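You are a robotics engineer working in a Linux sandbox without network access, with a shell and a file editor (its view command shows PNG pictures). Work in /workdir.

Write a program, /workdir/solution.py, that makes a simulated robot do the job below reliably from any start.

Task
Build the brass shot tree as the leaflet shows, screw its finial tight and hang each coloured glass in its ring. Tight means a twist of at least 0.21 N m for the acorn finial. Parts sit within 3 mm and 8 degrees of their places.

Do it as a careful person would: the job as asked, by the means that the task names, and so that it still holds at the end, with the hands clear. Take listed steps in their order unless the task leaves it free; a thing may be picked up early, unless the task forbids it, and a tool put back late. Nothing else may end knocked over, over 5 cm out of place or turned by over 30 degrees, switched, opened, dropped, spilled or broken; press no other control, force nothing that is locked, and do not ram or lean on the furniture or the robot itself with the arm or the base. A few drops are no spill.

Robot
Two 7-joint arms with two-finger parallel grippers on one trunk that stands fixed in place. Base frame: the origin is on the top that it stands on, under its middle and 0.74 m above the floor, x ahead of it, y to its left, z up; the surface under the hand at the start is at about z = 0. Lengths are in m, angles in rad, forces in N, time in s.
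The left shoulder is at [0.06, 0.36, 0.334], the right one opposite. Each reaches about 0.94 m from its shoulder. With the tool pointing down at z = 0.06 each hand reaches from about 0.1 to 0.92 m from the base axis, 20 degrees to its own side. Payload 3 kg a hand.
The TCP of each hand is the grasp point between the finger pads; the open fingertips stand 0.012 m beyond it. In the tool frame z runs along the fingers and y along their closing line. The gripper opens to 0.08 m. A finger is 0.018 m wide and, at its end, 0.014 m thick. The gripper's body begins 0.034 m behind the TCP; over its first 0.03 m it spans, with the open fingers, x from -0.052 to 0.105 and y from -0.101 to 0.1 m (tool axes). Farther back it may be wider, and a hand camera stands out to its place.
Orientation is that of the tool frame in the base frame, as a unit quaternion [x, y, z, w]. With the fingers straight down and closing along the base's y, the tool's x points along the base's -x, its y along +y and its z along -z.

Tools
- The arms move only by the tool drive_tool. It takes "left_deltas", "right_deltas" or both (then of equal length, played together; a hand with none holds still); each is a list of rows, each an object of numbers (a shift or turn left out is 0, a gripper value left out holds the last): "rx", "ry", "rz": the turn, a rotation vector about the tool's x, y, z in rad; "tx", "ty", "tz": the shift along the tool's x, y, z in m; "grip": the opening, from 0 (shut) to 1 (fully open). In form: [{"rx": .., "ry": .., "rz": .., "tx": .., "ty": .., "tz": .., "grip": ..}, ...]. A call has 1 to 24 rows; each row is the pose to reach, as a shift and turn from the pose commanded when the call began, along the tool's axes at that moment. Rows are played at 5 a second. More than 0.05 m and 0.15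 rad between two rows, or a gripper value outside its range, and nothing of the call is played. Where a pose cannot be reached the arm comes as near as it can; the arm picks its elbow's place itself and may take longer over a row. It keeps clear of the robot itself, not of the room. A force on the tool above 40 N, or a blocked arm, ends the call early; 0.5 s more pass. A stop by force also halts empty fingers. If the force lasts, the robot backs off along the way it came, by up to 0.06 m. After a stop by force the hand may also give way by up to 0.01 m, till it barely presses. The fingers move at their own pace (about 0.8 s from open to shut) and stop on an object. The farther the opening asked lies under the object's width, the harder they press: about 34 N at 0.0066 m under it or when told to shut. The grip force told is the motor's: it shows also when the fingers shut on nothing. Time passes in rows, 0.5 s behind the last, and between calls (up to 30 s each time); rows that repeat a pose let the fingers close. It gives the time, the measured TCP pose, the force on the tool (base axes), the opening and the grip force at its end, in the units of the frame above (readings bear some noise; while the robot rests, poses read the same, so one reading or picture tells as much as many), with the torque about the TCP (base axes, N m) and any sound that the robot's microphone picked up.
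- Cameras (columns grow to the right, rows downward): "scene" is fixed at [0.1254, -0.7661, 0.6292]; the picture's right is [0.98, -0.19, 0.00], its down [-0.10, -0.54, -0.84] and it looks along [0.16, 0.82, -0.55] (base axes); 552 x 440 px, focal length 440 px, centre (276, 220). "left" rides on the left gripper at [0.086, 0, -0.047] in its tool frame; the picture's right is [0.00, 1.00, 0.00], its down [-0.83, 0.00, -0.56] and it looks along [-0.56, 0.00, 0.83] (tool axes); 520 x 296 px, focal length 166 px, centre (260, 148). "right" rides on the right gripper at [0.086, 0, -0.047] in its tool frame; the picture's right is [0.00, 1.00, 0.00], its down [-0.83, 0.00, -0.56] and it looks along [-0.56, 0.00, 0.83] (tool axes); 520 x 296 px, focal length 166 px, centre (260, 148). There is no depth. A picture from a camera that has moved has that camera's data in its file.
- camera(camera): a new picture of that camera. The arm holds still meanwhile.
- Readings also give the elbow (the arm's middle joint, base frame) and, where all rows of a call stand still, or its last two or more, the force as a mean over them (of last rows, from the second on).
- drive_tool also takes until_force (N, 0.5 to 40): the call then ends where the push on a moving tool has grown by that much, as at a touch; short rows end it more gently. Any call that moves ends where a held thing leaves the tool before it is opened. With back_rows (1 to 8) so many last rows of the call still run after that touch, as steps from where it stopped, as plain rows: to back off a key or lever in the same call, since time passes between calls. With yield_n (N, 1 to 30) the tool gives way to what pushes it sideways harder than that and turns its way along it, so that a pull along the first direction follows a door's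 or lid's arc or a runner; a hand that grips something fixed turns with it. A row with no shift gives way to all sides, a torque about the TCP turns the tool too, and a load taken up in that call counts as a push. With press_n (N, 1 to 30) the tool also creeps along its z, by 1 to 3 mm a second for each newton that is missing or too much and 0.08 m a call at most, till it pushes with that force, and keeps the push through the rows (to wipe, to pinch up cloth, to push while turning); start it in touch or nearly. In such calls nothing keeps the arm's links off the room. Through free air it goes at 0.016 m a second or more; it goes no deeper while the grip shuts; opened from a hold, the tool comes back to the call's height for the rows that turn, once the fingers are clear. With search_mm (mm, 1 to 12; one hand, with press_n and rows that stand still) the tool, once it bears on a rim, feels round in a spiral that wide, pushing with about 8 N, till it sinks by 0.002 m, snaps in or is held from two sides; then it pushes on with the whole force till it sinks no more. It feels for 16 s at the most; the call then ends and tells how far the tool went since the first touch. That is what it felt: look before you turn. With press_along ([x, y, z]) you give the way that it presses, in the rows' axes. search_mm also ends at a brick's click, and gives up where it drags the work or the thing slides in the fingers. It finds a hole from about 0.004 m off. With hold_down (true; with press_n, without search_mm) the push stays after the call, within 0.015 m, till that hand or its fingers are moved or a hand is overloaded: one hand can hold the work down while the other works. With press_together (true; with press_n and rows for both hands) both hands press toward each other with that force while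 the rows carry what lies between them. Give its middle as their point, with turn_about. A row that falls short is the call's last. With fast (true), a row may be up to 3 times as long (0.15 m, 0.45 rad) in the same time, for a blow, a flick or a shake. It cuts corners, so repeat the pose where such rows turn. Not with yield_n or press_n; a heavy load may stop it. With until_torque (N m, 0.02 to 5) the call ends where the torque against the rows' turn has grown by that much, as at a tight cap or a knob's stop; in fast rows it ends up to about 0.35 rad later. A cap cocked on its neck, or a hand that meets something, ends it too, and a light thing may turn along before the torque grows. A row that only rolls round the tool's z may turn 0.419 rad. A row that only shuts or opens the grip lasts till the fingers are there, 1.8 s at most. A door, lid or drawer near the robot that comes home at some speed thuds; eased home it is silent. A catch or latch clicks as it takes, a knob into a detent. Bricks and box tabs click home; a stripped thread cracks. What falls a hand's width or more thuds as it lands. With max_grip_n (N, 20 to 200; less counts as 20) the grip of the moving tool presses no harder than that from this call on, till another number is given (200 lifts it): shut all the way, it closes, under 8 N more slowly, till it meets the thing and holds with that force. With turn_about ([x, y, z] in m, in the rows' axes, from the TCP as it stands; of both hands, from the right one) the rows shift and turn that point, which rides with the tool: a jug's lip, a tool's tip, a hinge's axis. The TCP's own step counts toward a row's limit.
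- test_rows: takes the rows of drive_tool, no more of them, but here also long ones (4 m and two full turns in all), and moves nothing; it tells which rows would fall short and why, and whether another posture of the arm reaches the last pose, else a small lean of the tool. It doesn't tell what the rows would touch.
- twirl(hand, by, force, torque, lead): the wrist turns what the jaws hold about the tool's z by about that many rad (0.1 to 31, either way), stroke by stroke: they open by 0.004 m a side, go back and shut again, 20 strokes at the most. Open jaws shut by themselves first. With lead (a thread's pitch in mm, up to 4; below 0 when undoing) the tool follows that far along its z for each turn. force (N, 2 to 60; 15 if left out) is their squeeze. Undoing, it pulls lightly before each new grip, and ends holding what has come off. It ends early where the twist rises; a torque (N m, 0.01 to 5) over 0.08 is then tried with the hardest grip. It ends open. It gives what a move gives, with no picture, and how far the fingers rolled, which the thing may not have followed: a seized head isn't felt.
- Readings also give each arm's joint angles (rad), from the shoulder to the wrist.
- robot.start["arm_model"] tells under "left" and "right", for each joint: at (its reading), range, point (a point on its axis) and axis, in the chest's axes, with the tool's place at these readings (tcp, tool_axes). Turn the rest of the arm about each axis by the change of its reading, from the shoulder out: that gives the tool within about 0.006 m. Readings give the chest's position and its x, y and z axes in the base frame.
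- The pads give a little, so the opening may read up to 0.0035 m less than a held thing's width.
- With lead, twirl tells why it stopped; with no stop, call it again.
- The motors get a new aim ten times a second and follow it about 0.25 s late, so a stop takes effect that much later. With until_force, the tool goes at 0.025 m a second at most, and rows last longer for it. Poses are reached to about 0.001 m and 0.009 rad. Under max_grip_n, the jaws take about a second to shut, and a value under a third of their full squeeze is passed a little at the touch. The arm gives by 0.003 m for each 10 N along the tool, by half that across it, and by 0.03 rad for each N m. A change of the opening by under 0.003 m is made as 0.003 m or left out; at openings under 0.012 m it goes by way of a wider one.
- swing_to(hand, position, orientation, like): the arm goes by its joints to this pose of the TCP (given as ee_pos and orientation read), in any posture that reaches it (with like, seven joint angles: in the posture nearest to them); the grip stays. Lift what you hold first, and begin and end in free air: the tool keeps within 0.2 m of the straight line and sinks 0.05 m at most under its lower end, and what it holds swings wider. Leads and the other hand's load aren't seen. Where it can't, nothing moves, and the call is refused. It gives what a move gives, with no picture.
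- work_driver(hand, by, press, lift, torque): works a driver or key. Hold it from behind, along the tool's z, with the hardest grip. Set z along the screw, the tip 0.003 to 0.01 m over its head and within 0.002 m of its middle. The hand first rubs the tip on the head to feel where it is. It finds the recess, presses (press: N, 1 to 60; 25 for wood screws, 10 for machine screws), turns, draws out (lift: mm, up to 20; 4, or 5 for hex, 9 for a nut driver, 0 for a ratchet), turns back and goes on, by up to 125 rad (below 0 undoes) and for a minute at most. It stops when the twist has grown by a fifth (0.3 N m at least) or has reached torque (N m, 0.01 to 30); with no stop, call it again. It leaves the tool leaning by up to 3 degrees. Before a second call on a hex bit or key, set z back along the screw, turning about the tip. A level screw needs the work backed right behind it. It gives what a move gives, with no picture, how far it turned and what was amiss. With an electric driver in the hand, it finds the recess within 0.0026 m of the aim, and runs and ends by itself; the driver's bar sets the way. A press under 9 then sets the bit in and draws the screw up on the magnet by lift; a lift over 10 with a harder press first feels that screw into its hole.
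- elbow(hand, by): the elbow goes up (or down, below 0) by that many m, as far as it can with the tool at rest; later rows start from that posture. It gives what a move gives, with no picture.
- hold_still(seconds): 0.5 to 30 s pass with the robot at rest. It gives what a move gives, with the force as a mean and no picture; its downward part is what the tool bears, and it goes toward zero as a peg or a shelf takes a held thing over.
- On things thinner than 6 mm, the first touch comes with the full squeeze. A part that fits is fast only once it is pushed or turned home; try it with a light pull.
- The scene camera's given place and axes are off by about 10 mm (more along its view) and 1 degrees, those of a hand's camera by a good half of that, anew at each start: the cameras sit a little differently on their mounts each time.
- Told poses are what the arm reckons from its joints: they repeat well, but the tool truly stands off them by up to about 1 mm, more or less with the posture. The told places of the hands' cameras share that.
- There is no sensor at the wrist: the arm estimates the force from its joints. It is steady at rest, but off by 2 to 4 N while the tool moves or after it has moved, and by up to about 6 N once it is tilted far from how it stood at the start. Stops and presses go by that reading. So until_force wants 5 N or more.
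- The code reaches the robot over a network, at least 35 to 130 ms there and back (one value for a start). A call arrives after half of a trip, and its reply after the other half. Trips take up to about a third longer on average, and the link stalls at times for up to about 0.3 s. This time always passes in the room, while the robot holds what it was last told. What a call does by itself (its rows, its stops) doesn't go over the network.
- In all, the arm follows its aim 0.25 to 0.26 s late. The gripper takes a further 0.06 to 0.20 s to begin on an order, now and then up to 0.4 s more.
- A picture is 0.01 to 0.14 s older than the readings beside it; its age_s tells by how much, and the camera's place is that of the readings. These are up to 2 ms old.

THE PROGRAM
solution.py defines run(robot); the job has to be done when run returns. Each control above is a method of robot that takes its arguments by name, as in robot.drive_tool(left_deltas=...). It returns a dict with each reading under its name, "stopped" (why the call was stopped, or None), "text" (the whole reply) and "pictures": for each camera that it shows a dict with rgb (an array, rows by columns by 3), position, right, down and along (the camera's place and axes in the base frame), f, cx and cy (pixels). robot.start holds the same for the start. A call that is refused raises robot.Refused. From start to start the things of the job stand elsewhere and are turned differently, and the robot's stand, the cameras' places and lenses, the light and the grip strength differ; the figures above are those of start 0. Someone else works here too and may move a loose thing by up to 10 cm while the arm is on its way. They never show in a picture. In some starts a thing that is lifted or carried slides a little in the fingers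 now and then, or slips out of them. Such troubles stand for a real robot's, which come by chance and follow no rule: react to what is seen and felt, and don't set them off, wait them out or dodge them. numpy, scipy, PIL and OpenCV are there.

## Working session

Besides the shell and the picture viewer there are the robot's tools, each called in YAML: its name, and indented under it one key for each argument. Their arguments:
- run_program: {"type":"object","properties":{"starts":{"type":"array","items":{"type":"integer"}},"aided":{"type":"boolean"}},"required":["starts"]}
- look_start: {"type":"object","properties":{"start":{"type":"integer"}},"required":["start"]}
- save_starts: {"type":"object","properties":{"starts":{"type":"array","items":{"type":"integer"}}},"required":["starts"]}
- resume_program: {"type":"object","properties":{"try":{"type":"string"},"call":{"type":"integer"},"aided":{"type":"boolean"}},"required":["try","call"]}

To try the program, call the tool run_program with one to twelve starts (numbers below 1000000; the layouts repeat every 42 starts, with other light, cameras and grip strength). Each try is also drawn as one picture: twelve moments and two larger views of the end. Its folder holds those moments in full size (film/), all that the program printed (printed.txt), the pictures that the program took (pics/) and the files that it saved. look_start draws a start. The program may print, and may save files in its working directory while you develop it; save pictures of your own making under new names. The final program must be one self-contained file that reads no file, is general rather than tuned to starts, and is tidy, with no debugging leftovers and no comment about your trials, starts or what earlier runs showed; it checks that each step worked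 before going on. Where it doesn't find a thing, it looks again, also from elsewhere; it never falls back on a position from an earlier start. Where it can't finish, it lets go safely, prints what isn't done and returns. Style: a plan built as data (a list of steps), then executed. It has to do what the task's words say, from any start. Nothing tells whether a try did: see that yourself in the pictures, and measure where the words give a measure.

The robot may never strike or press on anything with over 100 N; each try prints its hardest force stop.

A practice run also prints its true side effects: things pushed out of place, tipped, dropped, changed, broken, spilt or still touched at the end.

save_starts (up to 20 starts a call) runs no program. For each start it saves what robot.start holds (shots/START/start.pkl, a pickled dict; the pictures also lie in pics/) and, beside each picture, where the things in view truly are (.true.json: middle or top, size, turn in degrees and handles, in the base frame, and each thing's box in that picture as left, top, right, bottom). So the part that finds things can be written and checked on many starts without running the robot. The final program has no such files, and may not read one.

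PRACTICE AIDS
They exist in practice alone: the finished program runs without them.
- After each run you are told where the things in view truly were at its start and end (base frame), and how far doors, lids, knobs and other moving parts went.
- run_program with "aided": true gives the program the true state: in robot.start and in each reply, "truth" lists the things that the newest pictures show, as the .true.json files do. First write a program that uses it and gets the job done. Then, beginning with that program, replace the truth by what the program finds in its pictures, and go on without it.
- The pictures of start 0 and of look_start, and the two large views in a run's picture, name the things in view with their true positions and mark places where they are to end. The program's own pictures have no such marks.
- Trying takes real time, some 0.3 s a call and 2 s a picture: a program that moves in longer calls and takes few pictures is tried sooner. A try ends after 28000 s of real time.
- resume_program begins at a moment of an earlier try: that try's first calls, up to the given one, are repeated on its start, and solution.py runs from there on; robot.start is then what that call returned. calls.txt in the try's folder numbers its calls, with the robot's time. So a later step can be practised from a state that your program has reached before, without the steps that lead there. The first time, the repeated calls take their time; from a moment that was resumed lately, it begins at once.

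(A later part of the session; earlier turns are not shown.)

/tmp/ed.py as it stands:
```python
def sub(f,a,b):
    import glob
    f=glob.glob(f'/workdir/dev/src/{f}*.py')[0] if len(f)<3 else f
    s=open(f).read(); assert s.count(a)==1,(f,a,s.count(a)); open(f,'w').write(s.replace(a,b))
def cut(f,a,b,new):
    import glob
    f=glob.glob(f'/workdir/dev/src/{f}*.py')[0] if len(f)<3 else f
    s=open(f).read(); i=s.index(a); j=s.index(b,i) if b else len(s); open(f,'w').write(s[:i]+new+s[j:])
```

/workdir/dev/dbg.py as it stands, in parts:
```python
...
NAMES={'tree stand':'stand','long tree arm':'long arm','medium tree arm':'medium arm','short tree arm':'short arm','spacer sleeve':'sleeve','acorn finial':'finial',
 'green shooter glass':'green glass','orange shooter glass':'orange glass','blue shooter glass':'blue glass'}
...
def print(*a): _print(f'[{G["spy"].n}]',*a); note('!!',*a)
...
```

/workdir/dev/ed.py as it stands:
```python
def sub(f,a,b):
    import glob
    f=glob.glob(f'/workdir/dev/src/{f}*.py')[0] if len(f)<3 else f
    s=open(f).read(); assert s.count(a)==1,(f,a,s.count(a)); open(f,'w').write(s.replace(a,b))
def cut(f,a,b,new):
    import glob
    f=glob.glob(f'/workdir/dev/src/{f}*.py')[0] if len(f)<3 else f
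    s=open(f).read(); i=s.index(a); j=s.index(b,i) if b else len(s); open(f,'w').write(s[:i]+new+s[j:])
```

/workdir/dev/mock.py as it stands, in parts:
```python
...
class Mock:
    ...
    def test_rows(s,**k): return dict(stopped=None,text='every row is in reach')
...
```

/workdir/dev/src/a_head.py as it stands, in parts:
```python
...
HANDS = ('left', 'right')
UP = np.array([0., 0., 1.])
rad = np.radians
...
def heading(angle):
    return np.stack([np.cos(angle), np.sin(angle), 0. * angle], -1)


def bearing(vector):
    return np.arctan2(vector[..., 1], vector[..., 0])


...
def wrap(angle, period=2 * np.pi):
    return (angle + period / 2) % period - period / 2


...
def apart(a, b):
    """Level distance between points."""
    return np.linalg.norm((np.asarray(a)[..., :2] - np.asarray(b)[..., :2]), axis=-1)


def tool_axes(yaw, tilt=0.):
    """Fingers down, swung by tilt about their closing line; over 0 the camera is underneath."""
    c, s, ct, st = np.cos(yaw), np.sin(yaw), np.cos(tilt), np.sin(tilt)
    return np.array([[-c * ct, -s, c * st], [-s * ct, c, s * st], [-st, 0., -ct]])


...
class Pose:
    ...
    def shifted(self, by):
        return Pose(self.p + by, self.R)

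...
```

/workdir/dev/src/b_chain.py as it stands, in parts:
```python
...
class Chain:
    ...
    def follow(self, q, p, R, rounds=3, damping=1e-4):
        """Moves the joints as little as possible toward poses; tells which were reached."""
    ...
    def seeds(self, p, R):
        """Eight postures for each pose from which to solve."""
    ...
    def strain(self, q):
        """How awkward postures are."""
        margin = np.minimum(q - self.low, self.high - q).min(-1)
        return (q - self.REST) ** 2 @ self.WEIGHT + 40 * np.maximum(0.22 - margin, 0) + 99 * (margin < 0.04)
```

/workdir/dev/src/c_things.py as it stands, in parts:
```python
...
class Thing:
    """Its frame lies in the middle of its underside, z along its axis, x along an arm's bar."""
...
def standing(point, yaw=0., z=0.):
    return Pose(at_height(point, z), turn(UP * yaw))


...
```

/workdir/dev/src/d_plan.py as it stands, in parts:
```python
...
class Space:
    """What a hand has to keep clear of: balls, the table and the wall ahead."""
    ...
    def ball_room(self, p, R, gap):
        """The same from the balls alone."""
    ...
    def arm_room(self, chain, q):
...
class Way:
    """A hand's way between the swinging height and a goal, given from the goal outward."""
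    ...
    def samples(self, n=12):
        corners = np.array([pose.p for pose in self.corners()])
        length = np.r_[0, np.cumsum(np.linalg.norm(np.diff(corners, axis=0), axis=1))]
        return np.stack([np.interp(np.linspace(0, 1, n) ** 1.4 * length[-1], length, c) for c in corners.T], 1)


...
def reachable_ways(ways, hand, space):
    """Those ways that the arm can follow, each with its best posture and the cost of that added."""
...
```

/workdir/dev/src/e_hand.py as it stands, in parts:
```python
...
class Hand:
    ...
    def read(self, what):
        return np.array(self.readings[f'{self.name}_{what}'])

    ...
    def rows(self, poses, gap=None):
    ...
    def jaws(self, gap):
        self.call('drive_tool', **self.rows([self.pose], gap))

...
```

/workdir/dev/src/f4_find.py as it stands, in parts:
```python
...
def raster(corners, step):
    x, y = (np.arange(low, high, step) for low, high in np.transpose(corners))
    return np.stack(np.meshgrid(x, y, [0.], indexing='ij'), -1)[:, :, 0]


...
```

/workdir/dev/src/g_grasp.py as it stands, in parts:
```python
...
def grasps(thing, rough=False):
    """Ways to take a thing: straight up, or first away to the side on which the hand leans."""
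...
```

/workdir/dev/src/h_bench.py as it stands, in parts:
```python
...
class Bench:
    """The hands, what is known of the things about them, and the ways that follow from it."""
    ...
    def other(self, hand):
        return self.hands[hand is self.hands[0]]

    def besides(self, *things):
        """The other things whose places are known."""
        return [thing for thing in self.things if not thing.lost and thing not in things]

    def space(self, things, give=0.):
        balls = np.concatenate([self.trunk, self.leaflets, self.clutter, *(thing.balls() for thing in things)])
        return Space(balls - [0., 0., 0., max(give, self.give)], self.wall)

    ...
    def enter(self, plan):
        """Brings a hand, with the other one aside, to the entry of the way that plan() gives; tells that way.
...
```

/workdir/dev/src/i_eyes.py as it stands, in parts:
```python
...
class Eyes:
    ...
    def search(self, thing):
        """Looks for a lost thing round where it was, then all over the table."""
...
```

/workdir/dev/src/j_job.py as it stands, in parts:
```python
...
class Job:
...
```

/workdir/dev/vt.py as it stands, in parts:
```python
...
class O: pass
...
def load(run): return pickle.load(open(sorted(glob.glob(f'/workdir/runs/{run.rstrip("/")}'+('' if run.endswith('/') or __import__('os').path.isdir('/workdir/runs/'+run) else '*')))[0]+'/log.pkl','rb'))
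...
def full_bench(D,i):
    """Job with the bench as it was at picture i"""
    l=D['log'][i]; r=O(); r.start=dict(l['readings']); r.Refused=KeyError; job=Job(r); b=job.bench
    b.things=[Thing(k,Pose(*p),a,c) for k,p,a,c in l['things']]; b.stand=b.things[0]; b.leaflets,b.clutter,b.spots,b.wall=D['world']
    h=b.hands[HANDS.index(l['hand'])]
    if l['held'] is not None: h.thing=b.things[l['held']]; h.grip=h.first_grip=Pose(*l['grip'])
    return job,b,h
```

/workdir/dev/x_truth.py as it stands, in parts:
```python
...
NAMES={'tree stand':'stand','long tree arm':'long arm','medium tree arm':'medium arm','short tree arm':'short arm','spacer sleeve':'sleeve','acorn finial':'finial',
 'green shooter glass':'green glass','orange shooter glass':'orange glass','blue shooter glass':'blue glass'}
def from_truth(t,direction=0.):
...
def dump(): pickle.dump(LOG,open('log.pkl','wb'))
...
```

```bash
cd /workdir/dev; cat > /tmp/d4.py <<'EOF'
exec(open('/workdir/dev/vt.py').read())
import os
for run in sorted(os.listdir('/workdir/runs')):
    if run<'033' or not os.path.exists(f'/workdir/runs/{run}/log.pkl'): continue
    D=load(run)
    if not D['world']: continue
    C=D['world'][1]; out=[]
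    for t in sorted({(t['name'],tuple(t['centre'])):t for l in D['log'][:14] for t in l['truth'] or []}.values(),key=lambda t:t['name']):
        c=np.array(t['centre']); top=t['foot_top_z'][1]
        if t['name'] in NAMES or max(t['size'][:2])>0.1 or top<0.04 or not(-0.45<c[1]<0.6): continue
        r=t['size'][0]/2; P=raster([c[:2]-0.07,c[:2]+0.07],0.002).reshape(-1,3); N=C[apart(C,c)<0.12]
        if not len(N): out.append('NONE'); continue
        dd=apart(P[:,None],N[None]); H=np.where(dd<0.008,N[:,2]+np.sqrt((0.008**2-dd**2).clip(0)),0).max(1).clip(0.035)
        ds=[]
        for rr,tp in ([(r,0.7*top),(0.45*r,top)] if 'bottle' in t['name'] else [(0.3*r,top),(r,0.7*top)] if 'pourer' in t['name'] else [(r,top)]):
            side=(np.abs(P[:,:2]-c[:2]).max(1) if 'holder' in t['name'] else apart(P,c))-rr
            ds.append(np.where((side<0)&(H<tp),-np.minimum(-side,tp-H),np.hypot(side.clip(0),(H-tp).clip(0))).min())
        out.append('%s(%.2f) %.0f'%(t['name'].split()[-2][:6],c[1],min(ds)*1e3))
    print(run,' | '.join(out))
EOF
python /tmp/d4.py
```

```text
033_start0 absint(0.59) -22 | mist(-0.39) 2 | pump(-0.39) -1 | dasher(-0.38) 11 | speed(-0.36) 1
033_start3 absint(0.55) -25 | mist(-0.43) 6 | pump(-0.43) 3 | dasher(-0.42) 6
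034_start10 absint(0.55) -22 | mist(-0.43) 14 | dasher(-0.42) 12
034_start17 absint(0.55) -15 | mist(-0.43) 10 | pump(-0.43) 5 | dasher(-0.42) 9 | speed(-0.41) 9
034_start3 absint(0.55) -27 | mist(-0.43) 6 | pump(-0.43) 3 | dasher(-0.42) 11 | speed(-0.41) 9
034_start31 rinse(-0.38) 8 | dasher(-0.31) 4 | mist(-0.28) 6 | pump(-0.28) 4 | dasher(-0.28) 9 | rye(-0.36) 4 | speed(-0.26) 1
035_start1 absint(0.59) -22 | mist(-0.39) 2 | pump(-0.39) -1 | dasher(-0.38) 9 | speed(-0.36) 1
035_start10 absint(0.55) -22 | mist(-0.43) 14 | dasher(-0.42) 12
035_start13 absint(0.59) -22 | mist(-0.39) 2 | pump(-0.39) 4 | dasher(-0.38) 11 | speed(-0.36) 5
035_start22 absint(0.59) -25 | mist(-0.39) 3 | pump(-0.39) 2 | dasher(-0.38) 11 | speed(-0.36) 9
035_start38 rinse(-0.42) 12 | mist(-0.34) 2 | pump(-0.34) -7 | dasher(-0.33) 9 | rye(-0.41) 2 | speed(-0.31) 5
035_start5 rinse(-0.42) 12 | mist(-0.34) 6 | pump(-0.34) 2 | dasher(-0.33) 9 | rye(-0.41) 5 | speed(-0.31) 5
038_start1 absint(0.59) -22 | mist(-0.39) 2 | pump(-0.39) -1 | dasher(-0.38) 9 | speed(-0.36) 1
038_start10 absint(0.55) -22 | mist(-0.43) 14 | dasher(-0.42) 11
038_start20 rinse(-0.28) 5 | dasher(-0.21) 4 | mist(-0.18) 2 | pump(-0.18) 2 | dasher(-0.17) 7 | rye(-0.27) -1 | speed(-0.16) 1
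038_start5 rinse(-0.42) 12 | mist(-0.34) 6 | pump(-0.34) 2 | dasher(-0.33) 9 | rye(-0.41) 5 | speed(-0.31) 5
```

```bash
cd /workdir/dev; sed -e 's/        ds=\[\]/        ds=[]; H=ndimage.grey_closing(H.reshape(int(round(len(H)**0.5)),-1),size=(9,9)).ravel() if int(round(len(H)**0.5))**2==len(H) else H; keep=(P[:,1]-c[1])*-np.sign(c[1])>0; P=P[keep]; H=H[keep]/' /tmp/d4.py > /tmp/d5.py; python /tmp/d5.py
```

```text
033_start0 absint(0.59) -22 | mist(-0.39) 4 | pump(-0.39) -1 | dasher(-0.38) 11 | speed(-0.36) 1
033_start3 absint(0.55) -25 | mist(-0.43) 7 | pump(-0.43) 4 | dasher(-0.42) 6
034_start10 absint(0.55) -22 | mist(-0.43) 16 | dasher(-0.42) 15
034_start17 absint(0.55) -15 | mist(-0.43) 16 | pump(-0.43) 5 | dasher(-0.42) 9 | speed(-0.41) 9
034_start3 absint(0.55) -27 | mist(-0.43) 7 | pump(-0.43) 4 | dasher(-0.42) 11 | speed(-0.41) 9
034_start31 rinse(-0.38) 8 | dasher(-0.31) 8 | mist(-0.28) 6 | pump(-0.28) 5 | dasher(-0.28) 9 | rye(-0.36) 4 | speed(-0.26) 1
035_start1 absint(0.59) -22 | mist(-0.39) 6 | pump(-0.39) -1 | dasher(-0.38) 9 | speed(-0.36) 1
035_start10 absint(0.55) -22 | mist(-0.43) 16 | dasher(-0.42) 15
035_start13 absint(0.59) -22 | mist(-0.39) 7 | pump(-0.39) 5 | dasher(-0.38) 11 | speed(-0.36) 5
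035_start22 absint(0.59) -25 | mist(-0.39) 6 | pump(-0.39) 2 | dasher(-0.38) 12 | speed(-0.36) 9
035_start38 rinse(-0.42) 14 | mist(-0.34) 6 | pump(-0.34) 2 | dasher(-0.33) 9 | rye(-0.41) 7 | speed(-0.31) 5
035_start5 rinse(-0.42) 14 | mist(-0.34) 6 | pump(-0.34) 2 | dasher(-0.33) 9 | rye(-0.41) 7 | speed(-0.31) 5
038_start1 absint(0.59) -22 | mist(-0.39) 6 | pump(-0.39) -1 | dasher(-0.38) 9 | speed(-0.36) 1
038_start10 absint(0.55) -22 | mist(-0.43) 16 | dasher(-0.42) 14
038_start20 rinse(-0.28) 8 | dasher(-0.21) 8 | mist(-0.18) 3 | pump(-0.18) 2 | dasher(-0.17) 7 | rye(-0.27) 4 | speed(-0.16) 1
038_start5 rinse(-0.42) 14 | mist(-0.34) 8 | pump(-0.34) 2 | dasher(-0.33) 9 | rye(-0.41) 9 | speed(-0.31) 5
```

```bash
cd /workdir/dev; cat > /tmp/d6.py <<'EOF'
exec(open('/workdir/dev/vt.py').read())
def why(w,hand,b,sp):
    chain=hand.chain; p=w.samples(); R=np.tile(w.goal.R,(len(p),1,1))
    out=' room %s'%[int(Space(B,b.wall).ball_room(p,R,w.gap).min()*1e3) for B in (b.trunk,b.clutter,hand.bounds[:1],hand.bounds[1:])]
    q=chain.seeds(p[:1],R[:1]).reshape(-1,7); alive=np.ones(8,bool); S=Space(np.concatenate([sp.balls,hand.bounds]),sp.wall); ar=np.full(8,9.); st=np.zeros(8); upto=np.zeros(8,int)
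    for k in range(len(p)):
        q,ok=chain.follow(q,np.tile(p[k],(8,1)),R[:8],*((3,1e-4) if k else (22,2e-3))); alive&=ok; upto+=alive; ar=np.where(alive,np.minimum(ar,S.arm_room(chain,q)),ar); st=np.where(alive,np.maximum(st,chain.strain(q)),st)
    return out+' '+' '.join('%d/%d/%d'%(u,a*1e3,s) for u,a,s in zip(upto,ar,st) if u)
key=lambda w:(round(wrap(np.degrees(bearing(w.goal.R[:,1]))-90,360)),round(np.degrees(np.arcsin(-w.goal.R[2,0]))))
for run,kind,near,K in (('038_start1','green glass',(0.168,-0.293),[(60,-62),(60,-48),(75,-62),(45,-48),(-165,24),(-165,36),(0,-48)]),('038_start10','finial',(0.279,-0.337),[(-95,24),(-80,24),(-80,12)])):
    D=load(run); job,b,h=full_bench(D,len(D['log'])-1)
    t=min((t for t in b.things if t.kind==kind),key=lambda t:apart(t.middle,np.array(near))); sp=b.space(b.besides(t))
    W=[w for w in grasps(t,True) if not w.drift]; W+=[replace(w,drift=0.1) for w in W]
    for k in K:
        for w in W:
            if key(w)==k and (not w.out or w.out[0][2]>0.02):
                for hand in b.hands: print(k,'out',len(w.out),'drift',w.drift,hand.name[0],why(w,hand,b,sp))
EOF
OMP_NUM_THREADS=1 python /tmp/d6.py
```

```text
(60, -62) out 0 drift 0.0 l  room [10, 4, 25, -30] 12/25/2 12/-35/110 12/-35/110 7/-26/110
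(60, -62) out 0 drift 0.0 r  room [10, 4, -36, 25] 12/25/3 12/25/3 12/25/4 12/25/3 12/25/5 12/25/4 12/25/3 12/25/3
(60, -62) out 2 drift 0.0 l  room [10, 4, 25, 25] 12/18/2 4/-35/110 4/-35/110 2/-26/110
(60, -62) out 2 drift 0.0 r  room [10, 4, 25, 25] 12/18/1 12/18/1 12/18/0 12/18/1 12/18/3 12/18/2 12/18/0 12/18/1
(60, -62) out 0 drift 0.1 l  room [10, 4, 25, 17] 12/25/2 9/-35/110 9/-35/110 5/-26/110
(60, -62) out 0 drift 0.1 r  room [10, 4, 1, 25] 12/25/3 12/25/3 12/25/3 12/25/3 12/25/4 12/25/3 12/25/3 12/25/3
(60, -62) out 2 drift 0.1 l  room [10, 4, 25, 25] 12/17/2 3/-35/110 3/-35/110 2/-26/110
(60, -62) out 2 drift 0.1 r  room [10, 4, 25, 25] 12/17/1 12/17/1 12/17/0 12/17/1 8/17/1 12/17/2 12/17/0 12/17/1
(60, -48) out 0 drift 0.0 l  room [9, 2, 25, -31] 12/0/2 12/23/110 12/23/110 12/23/110
(60, -48) out 0 drift 0.0 r  room [9, 2, -49, 25] 12/19/108 12/20/108 4/15/108 12/14/108 3/24/109 12/5/108 4/16/108 12/15/108
(60, -48) out 2 drift 0.0 l  room [9, 2, 25, 25] 12/13/2 3/23/110 3/23/110 3/23/110
(60, -48) out 2 drift 0.0 r  room [9, 2, 23, 25] 12/23/106 12/22/106 12/15/7 12/25/107 6/25/109 12/25/107 12/16/7 12/25/106
(60, -48) out 0 drift 0.1 l  room [9, 2, 25, 4] 12/1/2 7/23/110 7/23/110 7/23/110
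(60, -48) out 0 drift 0.1 r  room [9, 2, -18, 25] 12/20/107 12/20/108 12/15/108 12/15/108 2/25/109 12/7/108 12/16/108 12/16/107
(60, -48) out 2 drift 0.1 l  room [9, 2, 25, 25] 12/13/2 3/23/110 3/23/110 3/23/110
(60, -48) out 2 drift 0.1 r  room [9, 2, 25, 25] 12/23/106 12/22/106 12/15/7 12/25/107 6/25/109 12/25/107 12/16/106 12/25/107
(75, -62) out 0 drift 0.0 l  room [0, 25, 25, -40] 12/25/3
(75, -62) out 0 drift 0.0 r  room [0, 25, -47, 25] 12/25/5 12/25/5 12/25/6 12/25/5 12/25/6 12/25/5 12/25/5 12/25/5
(75, -62) out 2 drift 0.0 l  room [0, 25, 25, 25] 12/25/3
(75, -62) out 2 drift 0.0 r  room [0, 25, 25, 25] 12/25/2 12/25/2 12/25/1 12/25/2 7/25/5 12/25/3 12/25/1 12/25/2
(75, -62) out 0 drift 0.1 l  room [0, 25, 25, 7] 12/25/3
(75, -62) out 0 drift 0.1 r  room [0, 25, 0, 25] 12/25/4 12/25/4 12/25/5 12/25/4 12/25/6 12/25/5 12/25/5 12/25/4
(75, -62) out 2 drift 0.1 l  room [0, 25, 25, 25] 12/25/3
(75, -62) out 2 drift 0.1 r  room [0, 25, 25, 25] 12/25/2 12/25/2 12/25/1 12/25/2 12/25/5 12/25/3 12/25/1 12/25/2
(45, -48) out 0 drift 0.0 l  room [15, -7, 25, -32] 12/8/1 12/11/1 12/8/2 12/25/7 12/8/2 12/8/1 12/8/1
(45, -48) out 0 drift 0.0 r  room [15, -7, -48, 25] 12/25/107 12/25/107 12/25/107 12/25/107 12/19/107 12/14/107 12/25/107 12/25/107
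(45, -48) out 2 drift 0.0 l  room [15, -7, 25, 25] 12/16/1 12/17/1 12/16/2 12/25/4 12/16/2 12/16/1 12/15/1
(45, -48) out 2 drift 0.0 r  room [15, -7, 25, 25] 12/25/7 12/25/7 12/25/7 12/25/7 12/19/7 12/25/7 12/25/7 12/25/7
(45, -48) out 0 drift 0.1 l  room [15, -7, 25, 3] 12/8/1 12/11/1 12/8/2 12/25/3 12/8/2 12/8/1 12/8/1
(45, -48) out 0 drift 0.1 r  room [15, -7, -18, 25] 12/25/107 12/25/107 12/25/107 12/25/107 12/19/107 12/17/107 12/25/107 12/25/107
(45, -48) out 2 drift 0.1 l  room [15, -7, 25, 25] 12/16/1 12/17/1 12/16/2 12/25/2 12/15/2 12/15/1 12/15/1
(45, -48) out 2 drift 0.1 r  room [15, -7, 25, 25] 12/25/7 12/25/7 12/25/7 12/25/7 6/19/7 12/25/8 12/25/7 12/25/7
(-165, 24) out 0 drift 0.0 l  room [6, 5, 25, -29] 12/-56/1 12/-51/0 12/-24/0 12/-71/1 12/9/1 12/-76/1 12/-48/0 12/-56/1
(-165, 24) out 0 drift 0.0 r  room [6, 5, -44, 25] 
(-165, 24) out 2 drift 0.0 l  room [6, -4, 25, 25] 12/-48/1 12/-43/0 12/-16/0 12/-61/1 12/19/1 12/-65/1 12/-40/0 12/-49/1
(-165, 24) out 2 drift 0.0 r  room [6, -4, 25, 25] 
(-165, 24) out 0 drift 0.1 l  room [6, 5, 25, 25] 12/-56/1 12/-51/0 12/-24/0 12/-70/1 12/9/1 12/-76/1 12/-48/0 12/-56/1
(-165, 24) out 0 drift 0.1 r  room [6, 5, 7, 25] 
(-165, 24) out 2 drift 0.1 l  room [6, -2, 25, 25] 12/-49/1 12/-44/0 12/-16/0 12/-61/1 12/18/1 12/-65/1 12/-41/0 12/-49/1
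(-165, 24) out 2 drift 0.1 r  room [6, -2, 25, 25] 
(-165, 36) out 0 drift 0.0 l  room [20, -5, 25, -15] 12/-26/1 12/-26/1 12/-11/0 12/-30/1 12/23/1 12/-31/2 12/-24/1 12/-27/1
(-165, 36) out 0 drift 0.0 r  room [20, -5, -30, 25] 
(-165, 36) out 2 drift 0.0 l  room [20, -8, 25, 25] 12/-22/1 12/-21/1 12/-6/0 12/-25/1 12/25/1 12/-30/2 12/-19/1 12/-22/1
(-165, 36) out 2 drift 0.0 r  room [20, -8, 25, 25] 
(-165, 36) out 0 drift 0.1 l  room [20, -5, 25, 25] 12/-26/1 12/-25/1 12/-11/0 12/-30/1 12/22/1 12/-31/2 12/-23/1 12/-27/1
(-165, 36) out 0 drift 0.1 r  room [20, -5, 17, 25] 
(-165, 36) out 2 drift 0.1 l  room [20, -7, 25, 25] 12/-22/1 12/-21/1 12/-7/0 12/-25/1 12/25/1 12/-30/2 12/-19/1 12/-22/1
(-165, 36) out 2 drift 0.1 r  room [20, -7, 25, 25] 
(0, -48) out 0 drift 0.0 l  room [9, -5, 25, -31] 12/18/1 12/23/1 12/4/1 12/25/1 12/-7/2 12/19/1 12/18/1
(0, -48) out 0 drift 0.0 r  room [9, -5, -49, 25] 4/24/108 4/24/107 12/23/108 3/25/108 12/25/108 3/25/110 4/25/107 4/23/108
(0, -48) out 2 drift 0.0 l  room [9, -8, 25, 25] 12/21/1 12/25/1 12/4/1 12/25/1 12/-7/2 12/25/1 12/19/1
(0, -48) out 2 drift 0.0 r  room [9, -8, 22, 25] 12/25/106 12/25/106 12/25/106 12/25/107 12/25/107 6/25/110 12/25/106 12/25/107
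(0, -48) out 0 drift 0.1 l  room [9, -5, 25, 3] 12/18/1 12/23/1 12/4/2 12/25/1 12/-7/2 12/19/1 12/17/1
(0, -48) out 0 drift 0.1 r  room [9, -5, -19, 25] 12/23/108 12/24/108 12/24/107 3/25/108 12/25/108 2/25/110 12/24/107 3/25/108
(0, -48) out 2 drift 0.1 l  room [9, -8, 25, 25] 11/21/1 11/25/1 11/4/2 11/25/2 11/-7/2 11/24/1 11/19/1
(0, -48) out 2 drift 0.1 r  room [9, -8, 25, 25] 12/25/106 12/25/106 12/25/106 12/25/107 12/25/107 12/25/110 12/25/106 12/25/107
(-95, 24) out 0 drift 0.0 l  room [25, 16, 25, 8] 12/-15/1 12/-23/1 12/25/1 12/-43/1 12/25/1 12/-49/1 12/-24/1 12/-1/1
(-95, 24) out 0 drift 0.0 r  room [25, 16, -18, 25] 3/-53/109
(-95, 24) out 2 drift 0.0 l  room [25, 16, 25, 25] 12/25/1 12/16/1 12/25/1 12/-11/1 12/24/1 12/-24/1 12/14/1 12/25/1
(-95, 24) out 2 drift 0.0 r  room [25, 16, 25, 25] 6/-45/107
(-95, 24) out 0 drift 0.1 l  room [25, 16, 25, 25] 12/-7/1 12/-14/1 12/25/1 12/-34/1 12/25/1 12/-40/1 12/-15/1 12/7/1
(-95, 24) out 0 drift 0.1 r  room [25, 16, 25, 25] 2/-44/8
(-95, 24) out 2 drift 0.1 l  room [25, 16, 25, 25] 12/25/1 12/15/1 12/25/1 12/-11/1 12/23/1 12/-24/1 12/14/1 12/25/1
(-95, 24) out 2 drift 0.1 r  room [25, 16, 25, 25] 6/-46/107
(-80, 24) out 0 drift 0.0 l  room [25, 21, 25, -3] 12/-8/1 12/-27/1 12/25/1 12/-46/1 12/25/1 12/-63/1 12/-22/1 12/7/1
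(-80, 24) out 0 drift 0.0 r  room [25, 21, -22, 25] 2/-51/8
(-80, 24) out 2 drift 0.0 l  room [25, 21, 25, 0] 12/25/1 12/17/1 12/25/1 12/-7/1 12/25/1 12/-25/1 12/24/1 12/25/1
(-80, 24) out 2 drift 0.0 r  room [25, 21, -6, 25] 5/-58/108
(-80, 24) out 0 drift 0.1 l  room [25, 21, 25, 25] 12/0/1 12/-19/1 12/25/1 12/-39/1 12/25/1 12/-53/1 12/-13/1 12/16/1
(-80, 24) out 0 drift 0.1 r  room [25, 21, 13, 25] 2/-51/8
(-80, 24) out 2 drift 0.1 l  room [25, 21, 25, 25] 12/25/1 12/17/1 12/25/1 12/-7/1 12/25/1 12/-25/1 12/24/1 12/25/1
(-80, 24) out 2 drift 0.1 r  room [25, 21, 25, 25] 5/-58/108
(-80, 12) out 0 drift 0.0 l  room [25, 9, 25, -3] 12/-28/1 12/-36/1 12/3/1 12/-59/1 12/20/1 12/-70/1 12/-30/1 12/-26/0
(-80, 12) out 0 drift 0.0 r  room [25, 9, -22, 25] 2/-40/8
(-80, 12) out 0 drift 0.1 l  room [25, 9, 25, 25] 12/-20/1 12/-28/1 12/14/1 12/-48/1 12/25/1 12/-57/1 12/-22/1 12/-18/0
(-80, 12) out 0 drift 0.1 r  room [25, 9, 14, 25] 2/-41/8
```

```bash
cd /workdir/runs; awk '/\[43[4-9]\]/{f=1} f' 038_start1/log.txt | head -100 | cut -c1-330 | sed -e 's/row \([0-9]*\), [0-9, ]*(/row \1.. (/' | grep -v "swing r" | head -70
```

```text
    [434] test_rows left hand would fall short: row 16.. (row 16: the arm would meet the robot's body; short by 0.008 m and 0.0 rad; no clear posture reaches the last pose from here; it does with the tool turned by [-0.209, 0.14, 0.07] rad about the base axes)
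!! hang the green glass: there is no way to take the green glass
    [435] swing l [0.6227, 0.2706, 0.3427] F[-0.1, 0.3, 1.2] g0.0643 t817.7 
    [436] swing l [0.2581, 0.7409, 0.404] F[0.9, 0.2, 0.4] g0.0643 t819.5 
    [438] test_rows right hand would fall short: row 18.. (row 18: the arm would meet the robot's body; short by 0.01 m and 0.0 rad; no clear posture reaches the last pose from here; it does with the tool turned by [-0.122, 0.175, -0.157] rad about the base axes)
    [440] swing l [0.6054, 0.2534, 0.3911] F[-0.6, 2.0, 2.2] g0.0643 t829.4 
    [441] swing l [0.2681, -0.2941, 0.3499] F[-1.7, 2.1, 3.4] g0.0643 t832.2 
    [442] test_rows left hand would fall short: row 12.. (row 12: the arm would meet the robot's body; short by 0.006 m and 0.0 rad; no clear posture reaches the last pose from here; it does with the tool turned by [0.052, 0.105, -0.227] rad about the base axes)
    [443] swing l [0.2082, -0.2249, 0.3497] F[-1.9, 0.9, 3.1] g0.0643 t836.4 
    [444] test_rows left hand would fall short: row 19.. (row 19: the arm would meet the robot's body; short by 0.009 m and 0.0 rad; no clear posture reaches the last pose from here; it does with the tool turned by [0.087, 0.157, -0.192] rad about the base axes)
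    [445] swing l [0.5674, 0.2515, 0.3864] F[-0.1, 0.7, 1.5] g0.0643 t841.7 
    [446] swing l [0.2597, 0.7387, 0.4047] F[0.9, 0.0, 0.6] g0.0643 t844.1 
    [449] test_rows right hand would fall short: row 18.. (row 18: the arm would meet the robot's body; short by 0.011 m and 0.0 rad; no clear posture reaches the last pose from here; it does with the tool turned by [0.07, 0.244, -0.471] rad about the base axes)
    [452] swing l [0.5698, 0.2088, 0.4062] F[-0.1, 2.1, 2.5] g0.0643 t856.4 
    [453] swing l [0.1877, -0.2175, 0.3497] F[-2.4, 1.9, 3.4] g0.0643 t858.8 
    [454] test_rows left hand would fall short: row 18.. (row 18: the arm would meet the robot's body; short by 0.011 m and 0.0 rad; no clear posture reaches the last pose from here; it does with the tool turned by [0.07, 0.244, -0.454] rad about the base axes)
    [455] swing l [0.5707, 0.2074, 0.4069] F[-1.7, 1.2, 0.4] g0.0643 t863.8 
    [456] swing l [0.2594, 0.7386, 0.4037] F[-0.1, 1.1, 0.3] g0.0643 t866.2 
    [458] test_rows right hand would fall short: row 18.. (row 18: the arm would meet the robot's body; short by 0.01 m and 0.0 rad; no clear posture reaches the last pose from here; it does with the tool turned by [-0.122, 0.175, -0.157] rad about the base axes)
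    [460] swing l [0.5596, 0.2398, 0.3848] F[-2.2, 1.0, 2.6] g0.0643 t877.2 
    [461] swing l [0.2082, -0.2249, 0.3498] F[-2.7, 2.6, 3.7] g0.0643 t880.1 
    [462] test_rows left hand would fall short: row 17.. (row 17: the arm would meet the robot's body; short by 0.004 m and 0.0 rad; no clear posture reaches the last pose from here; it does with the tool turned by [0.07, 0.105, -0.227] rad about the base axes)
    [463] swing l [0.5608, 0.2388, 0.3846] F[-2.5, -0.4, 0.7] g0.0643 t885.1 
    [464] swing l [0.2609, 0.7389, 0.4043] F[-0.9, 0.4, 1.2] g0.0643 t888.0 
    [467] test_rows right hand would fall short: row 18.. (row 18: the arm would meet the robot's body; short by 0.011 m and 0.0 rad; no clear posture reaches the last pose from here; it does with the tool turned by [0.07, 0.244, -0.471] rad about the base axes)
    [470] swing l [0.5674, 0.251, 0.3869] F[-0.7, 1.6, 0.6] g0.0643 t900.8 
    [471] swing l [0.2078, -0.2262, 0.35] F[-1.5, 2.3, 2.9] g0.0643 t902.8 
    [472] test_rows left hand would fall short: row 19.. (row 19: the arm would meet the robot's body; short by 0.009 m and 0.0 rad; no clear posture reaches the last pose from here; it does with the tool turned by [0.087, 0.157, -0.192] rad about the base axes)
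    [473] swing l [0.5678, 0.2512, 0.3861] F[0.1, 1.2, 0.8] g0.0643 t907.4 
    [474] swing l [0.2612, 0.7397, 0.404] F[-0.8, 1.3, 0.7] g0.0643 t910.2 
    [476] test_rows right hand would fall short: row 18.. (row 18: the arm would meet the robot's body; short by 0.009 m and 0.0 rad; no clear posture reaches the last pose from here; it does with the tool turned by [-0.122, 0.175, -0.157] rad about the base axes)
!! aside green glass
    [478] test_rows right hand would fall short: row 19.. (row 19: the arm would meet the robot's body; short by 0.008 m and 0.0 rad; no clear posture reaches the last pose from here; it does with the tool turned by [0.087, 0.157, -0.192] rad about the base axes)
    [481] swing l [0.5704, 0.2083, 0.407] F[-1.2, 1.0, 1.1] g0.0643 t928.8 
    [482] swing l [0.1884, -0.2174, 0.3503] F[-2.8, 2.4, 4.1] g0.0643 t931.2 
    [483] test_rows left hand would fall short: row 18.. (row 18: the arm would meet the robot's body; short by 0.009 m and 0.0 rad; no clear posture reaches the last pose from here; it does with the tool turned by [0.07, 0.244, -0.454] rad about the base axes)
    [484] swing l [0.5706, 0.2086, 0.4065] F[-1.7, 0.6, 2.0] g0.0643 t936.6 
    [485] swing l [0.2606, 0.7398, 0.4035] F[-0.1, 0.3, 0.5] g0.0643 t939.5 
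    [488] test_rows right hand would fall short: row 19.. (row 19: the arm would meet the robot's body; short by 0.009 m and 0.0 rad; no clear posture reaches the last pose from here; it does with the tool turned by [0.087, 0.157, -0.192] rad about the base axes)
    [491] swing l [0.5667, 0.2516, 0.3866] F[-0.8, 1.4, 1.3] g0.0643 t952.2 
    [492] swing l [0.2073, -0.2257, 0.3502] F[-1.2, 1.3, 2.2] g0.0643 t954.4 
    [493] test_rows left hand would fall short: row 19.. (row 19: the arm would meet the robot's body; short by 0.009 m and 0.0 rad; no clear posture reaches the last pose from here; it does with the tool turned by [-0.192, 0.401, -0.279] rad about the base axes)
    [494] swing l [0.5674, 0.2504, 0.3866] F[-1.2, 0.6, 0.1] g0.0643 t960.7 
    [495] swing l [0.2596, 0.7391, 0.4043] F[0.0, 0.5, -0.4] g0.0643 t962.7 
    [498] test_rows right hand would fall short: row 18.. (row 18: the arm would meet the robot's body; short by 0.011 m and 0.0 rad; no clear posture reaches the last pose from here; it does with the tool turned by [0.07, 0.244, -0.471] rad about the base axes)
    [501] swing l [0.5702, 0.2101, 0.4064] F[-0.9, 0.3, 1.0] g0.0643 t977.6 
    [502] swing l [0.188, -0.2166, 0.3499] F[-2.7, 1.6, 3.4] g0.0643 t980.0 
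    [503] test_rows left hand would fall short: row 18.. (row 18: the arm would meet the robot's body; short by 0.013 m and 0.0 rad; no clear posture reaches the last pose from here; it does with the tool turned by [0.07, 0.244, -0.471] rad about the base axes)
    [504] swing l [0.5705, 0.2118, 0.4059] F[-1.9, 0.2, 1.7] g0.0643 t984.2 
    [505] swing l [0.261, 0.7399, 0.4039] F[-0.7, 0.0, 1.1] g0.0643 t987.2 
    [508] test_rows right hand would fall short: row 19.. (row 19: the arm would meet the robot's body; short by 0.008 m and 0.0 rad; no clear posture reaches the last pose from here; it does with the tool turned by [0.087, 0.157, -0.192] rad about the base axes)
    [511] swing l [0.5603, 0.2387, 0.3857] F[-1.6, 0.1, 2.2] g0.0643 t1001.3 
    [512] swing l [0.2072, -0.2253, 0.3502] F[-2.9, 0.9, 3.0] g0.0643 t1003.6 
    [513] test_rows left hand would fall short: row 18.. (row 18: the arm would meet the robot's body; short by 0.009 m and 0.0 rad; no clear posture reaches the last pose from here; it does with the tool turned by [-0.122, 0.175, -0.157] rad about the base axes)
    [514] swing l [0.5605, 0.2403, 0.3853] F[-1.3, 1.0, 1.2] g0.0643 t1009.1 
    [515] swing l [0.2591, 0.7416, 0.4043] F[-0.4, -0.2, -0.4] g0.0643 t1011.2 
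    [518] test_rows right hand would fall short: row 18.. (row 18: the arm would meet the robot's body; short by 0.011 m and 0.0 rad; no clear posture reaches the last pose from here; it does with the tool turned by [0.07, 0.244, -0.471] rad about the base axes)
    [521] swing l [0.5677, 0.2521, 0.387] F[-1.0, 0.2, 0.5] g0.0643 t1024.8 
    [522] swing l [0.2068, -0.2247, 0.3502] F[-1.3, 1.9, 3.0] g0.0643 t1027.0 
    [523] test_rows left hand would fall short: row 19.. (row 19: the arm would meet the robot's body; short by 0.009 m and 0.0 rad; no clear posture reaches the last pose from here; it does with the tool turned by [0.087, 0.157, -0.192] rad about the base axes)
!! hang the green glass: there is no way to take the green glass
    [524] swing l [0.1882, -0.2167, 0.3501] F[-2.7, 0.9, 4.0] g0.0643 t1035.5 
    [525] test_rows left hand would fall short: row 18.. (row 18: the arm would meet the robot's body; short by 0.011 m and 0.0 rad; no clear posture reaches the last pose from here; it does with the tool turned by [0.07, 0.244, -0.454] rad about the base axes)
    [526] swing l [0.57, 0.2097, 0.4058] F[-0.8, 1.4, 2.0] g0.0643 t1040.6 
    [527] swing l [0.2614, 0.7394, 0.4044] F[-0.2, -0.1, 1.0] g0.0643 t1043.6 
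    [530] test_rows right hand would fall short: row 18.. (row 18: the arm would meet the robot's body; short by 0.011 m and 0.0 rad; no clear posture reaches the last pose from here; it does with the tool turned by [0.07, 0.244, -0.471] rad about the base axes)
```

```bash
cd /workdir; ls dev runs/036* runs/037* | head -80; ls /tmp/*.py | head -80; head -c 1500 runs/037*/printed.txt; cat dev/mk.sh
```

```text
dev:
ba0.py
base0.py
dbg.py
e1.py
e2.py
e3.py
e4.py
e5.py
e6.py
e7.py
e8.py
e9.py
ed.py
kin0.py
lay.py
mk.sh
mock.py
old_job0.py
show.py
src
t_body.py
t_plan.py
util.py
vt.py
x1.py
x2.py
x3.py
x4.py
x4h.py
x5.py
x6.py
x7.py
x8.py
x_old.py
x_truth.py

runs/036_start22:
calls.txt
film
film.png
pics
printed.txt
probe.pkl
solution.py

runs/037_start22:
calls.txt
film
film.png
pics
printed.txt
probe.pkl
solution.py
/tmp/d1.py
/tmp/d2.py
/tmp/d3.py
/tmp/d4.py
/tmp/d5.py
/tmp/d6.py
/tmp/e.py
/tmp/e2.py
/tmp/ed.py
/tmp/ed1.py
/tmp/ed2.py
/tmp/g.py
/tmp/g2.py
/tmp/grips.py
/tmp/grips2.py
/tmp/m2.py
/tmp/m3.py
/tmp/m4.py
/tmp/m5.py
/tmp/p1.py
/tmp/p2.py
/tmp/p3.py
/tmp/p4.py
/tmp/p5.py
/tmp/p6.py
/tmp/pr.py
/tmp/probe.py
/tmp/q.py
/tmp/q2.py
/tmp/q3.py
/tmp/s.py
/tmp/slides.py
/tmp/t1.py
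/tmp/t2.py
/tmp/t3.py
/tmp/t4.py
/tmp/t5.py
/tmp/t6.py
/tmp/t7.py
/tmp/t8.py
/tmp/w.py
/tmp/w2.py
/tmp/y.py
/tmp/y2.py
248
#!/bin/bash
cd /workdir/dev; cat src/*.py "$@" > ../solution.py; python -m py_compile ../solution.py && wc -l ../solution.py
```

```bash
cd /workdir; cat /tmp/probe.py; echo; cat /tmp/p6.py | head -40; python -c "
import pickle
for r in ('036','037'):
    D=pickle.load(open(f'runs/{r}_start22/probe.pkl','rb')); print(len(D),D[5])"
```

```text
def run(robot):
    import pickle
    job=Job(robot); b=job.bench; out=[]
    L,Rh=b.hands
    b.things=[Thing('stand',standing(np.array([0.308,0.054,0])))]; b.stand=b.things[0]
    def test(hand,poses,tag):
        try: rep=robot.test_rows(**hand.rows(poses))
        except robot.Refused as e: print(tag,'REFUSED',e); return
        out.append((hand.name,tag,[(p.p,p.R) for p in poses],rep['text'],hand.read('joint angles'),b.other(hand).read('joint angles')))
    small=Space(b.trunk[b.trunk[:,3]<0.1],0.8)
    for hand,s in ((L,1),(Rh,-1)):
      for yaw in range(0,360,45):
        w=reachable_ways([Way(Pose(np.array([0.33,-0.03*s,0.33]),tool_axes(rad(yaw))))],hand,small)
        if not w: print('no way',yaw); continue
        b.enter(w[0])
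        for tilt in (0,-36,24):
            R=tool_axes(rad(yaw),rad(tilt))
            for tag,a,c,zs in (('other',(0.27,-0.13*s),(0.06,-0.36*s),(0.05,0.15,0.26)),('trunk',(0.24,-0.03*s),(0.0,0.0),(0.045,0.2)),('side',(0.2,-0.14*s),(-0.02,-0.14*s),(0.05,0.26)),('own',(0.36,0.16*s),(0.06,0.36*s),(0.05,))):
                for z in zs:
                    if s<0 and (tilt or tag=='own'): continue
                    A=Pose(np.array([*a,z]),R); d=unit(np.array([*c,z])-A.p)
                    test(hand,[A.shifted(d*0.01*k) for k in range(24)],(tag,yaw,tilt,z))
    pickle.dump((out,{k:v for k,v in robot.start.items() if k not in('pictures','truth')}),open('probe.pkl','wb')); print(len(out))

from ed import *
sub('d',"""    load: np.ndarray = None        # points""","""    drift: float = 0.              # how far ahead it goes as it rises to the swinging height
    load: np.ndarray = None        # points""")
sub('d',"""        return poses + [poses[-1].at_height(max(SAFE_Z, poses[-1].p[2] + 0.01))]
""","""        top = max(SAFE_Z, poses[-1].p[2] + 0.01)
        over = poses[-1].at_height(min(top, poses[-1].p[2] + 0.07))
        return poses + [over, over.at_height(top).shifted([self.drift, 0., 0.])]
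""")
sub('g',"""            ways += [replace(way, cost=cost + 8, out=(z * UP, z * UP + back * unit(lean)))
                     for z, back in ((0.022, 0.08), (0.006, 0.08), (0.006, 0.14))]
    return ways
""","""            ways += [replace(way, cost=cost + 8, out=(z * UP, z * UP + 0.08 * unit(lean))) for z in (0.022, 0.006)]
    near_robot = thing.middle[0] < 0.22
    return ways + [replace(way, cost=way.cost + 2, drift=0.1) for way in ways if near_robot]
""")
cut('j',"        self.bench.enter(way)\n        hand.jaws(way.gap)\n        shifts","        view = eyes.look(hand)","""        *corners, over, entry = way.corners()
        self.bench.enter(way)
        hand.jaws(way.gap)
        hand.trail = [entry]
        hand.move(over)
""")
cut('j',"        for shift in shifts[:len","        hand.settle(aim","""        for corner in corners[::-1]:
            hand.trail.append(hand.pose)
            if hand.feel(goal.shifted(corner.p - way.goal.p), step=0.005) > 0.004:
                thing.lost = True
                raise Trouble(f'the hand met something on its way to the {thing.kind}')
""")Traceback (most recent call last):
  File "<string>", line 4, in <module>
    D=pickle.load(open(f'runs/{r}_start22/probe.pkl','rb')); print(len(D),D[5])
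                                                                          ~^^^
IndexError: list index out of range
```

```bash
cd /workdir/dev; cat > /tmp/probe2.py <<'EOF'

def run(robot):
    import pickle
    job=Job(robot); b=job.bench; out=[]; rng=np.random.default_rng(1)
    L,Rh=b.hands
    b.things=[Thing('stand',standing(np.array([0.392,0.042,0])))]; b.stand=b.things[0]
    def test(hand,poses,tag,gap):
        try: rep=robot.test_rows(**hand.rows(poses,gap))
        except robot.Refused as e: print(tag,'REFUSED',e); return
        out.append((hand.name,tag,[(p.p,p.R) for p in poses],rep['text'],hand.read('joint angles'),b.other(hand).read('joint angles'),hand.gap,gap))
    small=Space(b.trunk[b.trunk[:,3]<0.1],0.8)
    for hand,s in ((L,1),(Rh,-1)):
      for k,yaw in enumerate(range(0,360,45)):
        w=reachable_ways([Way(Pose(np.array([0.36,-0.1,0.33]),tool_axes(rad(yaw))))],hand,small)
        if not w: print('no way',yaw); continue
        b.enter(lambda:w[0]); hand.jaws(0.064 if k%2==0 else 0.04)
        for n in range(36):
            R=tool_axes(rad(yaw+rng.uniform(-22,22)),rad(rng.uniform(-65,36)))
            tag='foot' if n%4 else 'pole'
            c=np.array([0.06,-0.36,0]) if tag=='foot' else np.zeros(3)
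            az=rad(rng.uniform(-20,110) if tag=='foot' else rng.uniform(-80,20)); z=rng.choice([0.02,0.05,0.05,0.05,0.09,0.14,0.2])
            A=Pose(c+0.27*heading(az)+z*UP,R)
            test(hand,[A.shifted(-heading(az)*0.009*k) for k in range(24)],(tag,az,z),hand.gap if n%3 else 0.08)
    pickle.dump((out,{k:v for k,v in robot.start.items() if k not in('pictures','truth')}),open('probe.pkl','wb')); print(len(out))
EOF
./mk.sh /tmp/probe2.py; tail -n +26 /tmp/mock_all.txt
```

```text
2024 ../solution.py
hang the blue glass: there is no way to take the blue glass
hang the blue glass: there is no way to take the blue glass
hang the blue glass: there is no way to take the blue glass
hang the blue glass: there is no way to take the blue glass
16 FAIL could not hang the blue glass calls 265 pics 78 cpu 48 (lay 13) (no blue glass) L:ora-12 L:lon R:sle R:med L:sle+35 L:sho-12 R:fin-42 unreached R:gre L:gre L:ora L:ora L:blu-12
17 ok calls 296 pics 91 cpu 80 (lay 22) L:gre-12 R:lon R:sle-12 R:med L:sle-11 R:sho R:fin+12 L:fin-18 R:gre-24 L:gre L:ora L:ora+12 L:blu+24 R:blu
18 ok calls 283 pics 87 cpu 50 (lay 15) R:lon-12 L:sle R:med-11 R:sle-12 R:sho+24 R:fin-12 R:fin+18 L:gre-62 R:gre-12 L:ora-12 L:ora-12 L:blu+12 R:blu
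19 ok calls 327 pics 95 cpu 83 (lay 23) L:sle-24 L:sle R:lon L:sle-24 R:med L:sle R:sho+12 L:fin-11 R:fin-12 L:gre+12 L:gre R:ora L:ora+24 L:blu+24 R:blu
21 ok calls 289 pics 87 cpu 59 (lay 15) R:lon L:sle R:med L:sle R:sho+24 L:gre-12 R:fin-41 L:gre-12 L:gre L:ora R:ora L:blu L:blu+24
22 ok calls 295 pics 87 cpu 73 (lay 16) R:lon-11 R:sle-24 R:med L:sle-36 R:sho+24 R:blu L:fin-30 L:gre-12 R:gre-36 L:ora R:ora L:blu-24 R:blu
25 ok calls 320 pics 95 cpu 80 (lay 20) R:blu-24 L:lon-12 R:sle R:med R:sle R:sho+12 L:gre+24 L:ora-12 L:fin+6 L:gre R:gre L:ora-48 L:ora-12 R:blu R:blu
26 ok calls 339 pics 99 cpu 90 (lay 22) L:lon R:sle L:med-11 R:sle L:sho-12 R:gre L:ora+12 R:fin+24 L:fin-5 L:gre R:gre L:ora-24 L:ora-12 L:blu-12 L:blu-61 L:blu-11
```

run_program:
  starts: [1]
  aided: true

```text
start 1: the program ran to its end; ended at 107 s after 578 calls; force stops 0; side effects: none; picture: runs/039_start1/film.png
truly, at the start (base frame, m): tree stand middle [0.392, 0.042, 0.108], turned 165.0 degrees; long tree arm middle [0.385, 0.183, 0.009], turned -2.0 degrees; spacer sleeve middle [0.174, -0.167, 0.023], turned -178.0 degrees; green shooter glass middle [0.443, -0.109, 0.029], turned -150.0 degrees; green shooter glass middle [0.168, -0.293, 0.029], turned -115.0 degrees; medium tree arm middle [0.303, 0.257, 0.009], turned 0.0 degrees; spacer sleeve middle [0.242, -0.172, 0.023], turned 5.0 degrees; orange shooter glass middle [0.525, -0.099, 0.029], turned 68.0 degrees; short tree arm middle [0.369, 0.388, 0.009], turned 130.0 degrees; blue shooter glass middle [0.359, -0.154, 0.029], turned 1.0 degrees; blue shooter glass middle [0.453, -0.302, 0.029], turned -154.0 degrees; acorn finial middle [0.219, -0.061, 0.012], turned 137.0 degrees;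 shot tree leaflet middle [0.674, -0.11, 0.133], turned -90.0 degrees; small rye bottle middle [0.49, -0.465, 0.07], turned -90.0 degrees; red dasher bottle middle [0.465, -0.375, 0.05], turned -90.0 degrees; mist pump middle [0.36, -0.385, 0.057], turned -90.0 degrees
truly, at the end (base frame, m): tree stand middle [0.392, 0.042, 0.108], turned 165.0 degrees; long tree arm middle [0.385, 0.183, 0.009], turned -2.0 degrees; spacer sleeve middle [0.174, -0.167, 0.023], turned -178.0 degrees; green shooter glass middle [0.443, -0.109, 0.029], turned -150.0 degrees; green shooter glass middle [0.168, -0.293, 0.029], turned -115.0 degrees; medium tree arm middle [0.303, 0.257, 0.009], turned 0.0 degrees; spacer sleeve middle [0.242, -0.172, 0.023], turned 5.0 degrees; orange shooter glass middle [0.525, -0.099, 0.029], turned 68.0 degrees; short tree arm middle [0.369, 0.388, 0.009], turned 130.0 degrees; blue shooter glass middle [0.359, -0.154, 0.029], turned 1.0 degrees; blue shooter glass middle [0.453, -0.302, 0.029], turned -154.0 degrees; acorn finial middle [0.219, -0.061, 0.012], turned 137.0 degrees; mist pump middle [0.36, -0.385, 0.057], turned -90.0 degrees; shot tree leaflet middle [0.674, -0.11, 0.133], turned -90.0 degrees; absinthe glass middle [0.42, 0.595, 0.053], turned -90.0 degrees; pump holder middle [0.36, -0.385, 0.039], turned -90.0 degrees
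no way 90
540
```

```bash
cd /workdir/dev; ./mk.sh dbg.py; cat > /tmp/a1.py <<'EOF'
exec(open('/workdir/dev/vt.py').read())
import collections
out,start=pickle.load(open('/workdir/runs/039_start1/probe.pkl','rb'))
r=O(); r.start=start; r.Refused=KeyError; b=Bench(r)
rows=[]; cnt=collections.Counter()
for name,tag,poses,text,q,qo,g0,g in out:
    m=re.search(r'\(row (\d+): ([^;]*); short by ([\d.]+) m and ([\d.]+) rad',text)
    if not m: cnt[text[:40]]+=1; continue
    k=int(m[1])-1; cnt[(name,tag[0],m[2],k>0)]+=1
    if k>0: rows.append(dict(hand=name,tag=tag[0],az=tag[1],z=tag[2],P=Pose(*poses[k]),why=m[2],short=float(m[3]),turn=float(m[4]),gap=g,g0=g0,text=text,q=q,qo=qo))
if __name__=='__main__':
    for k,v in sorted(cnt.items(),key=str): print(k,v)
    sp=Space(b.trunk,9)
    for hand in HANDS:
      for tag in ('foot','pole'):
        S=[d for d in rows if d['tag']==tag and d['hand']==hand and 'body' in d['why']]
        room=np.array([sp.ball_room(d['P'].p[None],d['P'].R[None],d['gap'])[0]+d['short'] for d in S]); print(hand,tag,len(S),np.percentile(room*1e3,[0,10,25,50,75,90,100]).round(0) if len(S) else '')
    print(collections.Counter(d['short'] for d in rows if 'body' in d['why']))
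EOF
python /tmp/a1.py
```

```text
2092 ../solution.py
every row is in reach 13
('left', 'foot', "the arm would meet the robot's body", False) 33
('left', 'foot', "the arm would meet the robot's body", True) 53
('left', 'foot', 'joint 7 at its end (1 is at the shoulder)', False) 1
('left', 'foot', 'the arm is stretched', False) 16
('left', 'foot', 'the arm would meet the other arm', False) 26
('left', 'foot', 'the arm would meet the other arm', True) 60
('left', 'pole', "the arm would meet the robot's body", False) 4
('left', 'pole', "the arm would meet the robot's body", True) 24
('left', 'pole', 'the arm would meet the other arm', False) 25
('left', 'pole', 'the arm would meet the other arm', True) 3
('right', 'foot', "the arm would meet the robot's body", False) 50
('right', 'foot', "the arm would meet the robot's body", True) 51
('right', 'foot', 'joint 1, 4 at its end (1 is at the shoulder)', True) 1
('right', 'foot', 'joint 2, 4 at its end (1 is at the shoulder)', False) 15
('right', 'foot', 'joint 2, 4 at its end (1 is at the shoulder)', True) 12
('right', 'foot', 'joint 2, 4, 7 at its end (1 is at the shoulder)', False) 1
('right', 'foot', 'joint 3, 4 at its end (1 is at the shoulder)', True) 1
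('right', 'foot', 'joint 4 at its end (1 is at the shoulder)', False) 23
('right', 'foot', 'joint 4 at its end (1 is at the shoulder)', True) 49
('right', 'foot', 'joint 4, 6 at its end (1 is at the shoulder)', True) 1
('right', 'foot', 'joint 4, 7 at its end (1 is at the shoulder)', False) 6
('right', 'foot', 'joint 4, 7 at its end (1 is at the shoulder)', True) 6
('right', 'pole', "the arm would meet the robot's body", False) 9
('right', 'pole', "the arm would meet the robot's body", True) 38
('right', 'pole', 'joint 2, 4 at its end (1 is at the shoulder)', False) 10
('right', 'pole', 'joint 4 at its end (1 is at the shoulder)', False) 5
('right', 'pole', 'joint 4, 7 at its end (1 is at the shoulder)', False) 4
left foot 53 [ 1.  6. 10. 14. 18. 20. 29.]
left pole 24 [-15. -12. -10.  -6.  -0.  26.  36.]
right foot 51 [-3.  4.  8. 14. 19. 32. 34.]
right pole 38 [-18. -13. -12.  -9.  -6.   7.  31.]
Counter({0.008: 32, 0.009: 28, 0.007: 26, 0.003: 25, 0.006: 14, 0.01: 13, 0.011: 11, 0.005: 9, 0.004: 7, 0.012: 1})
```

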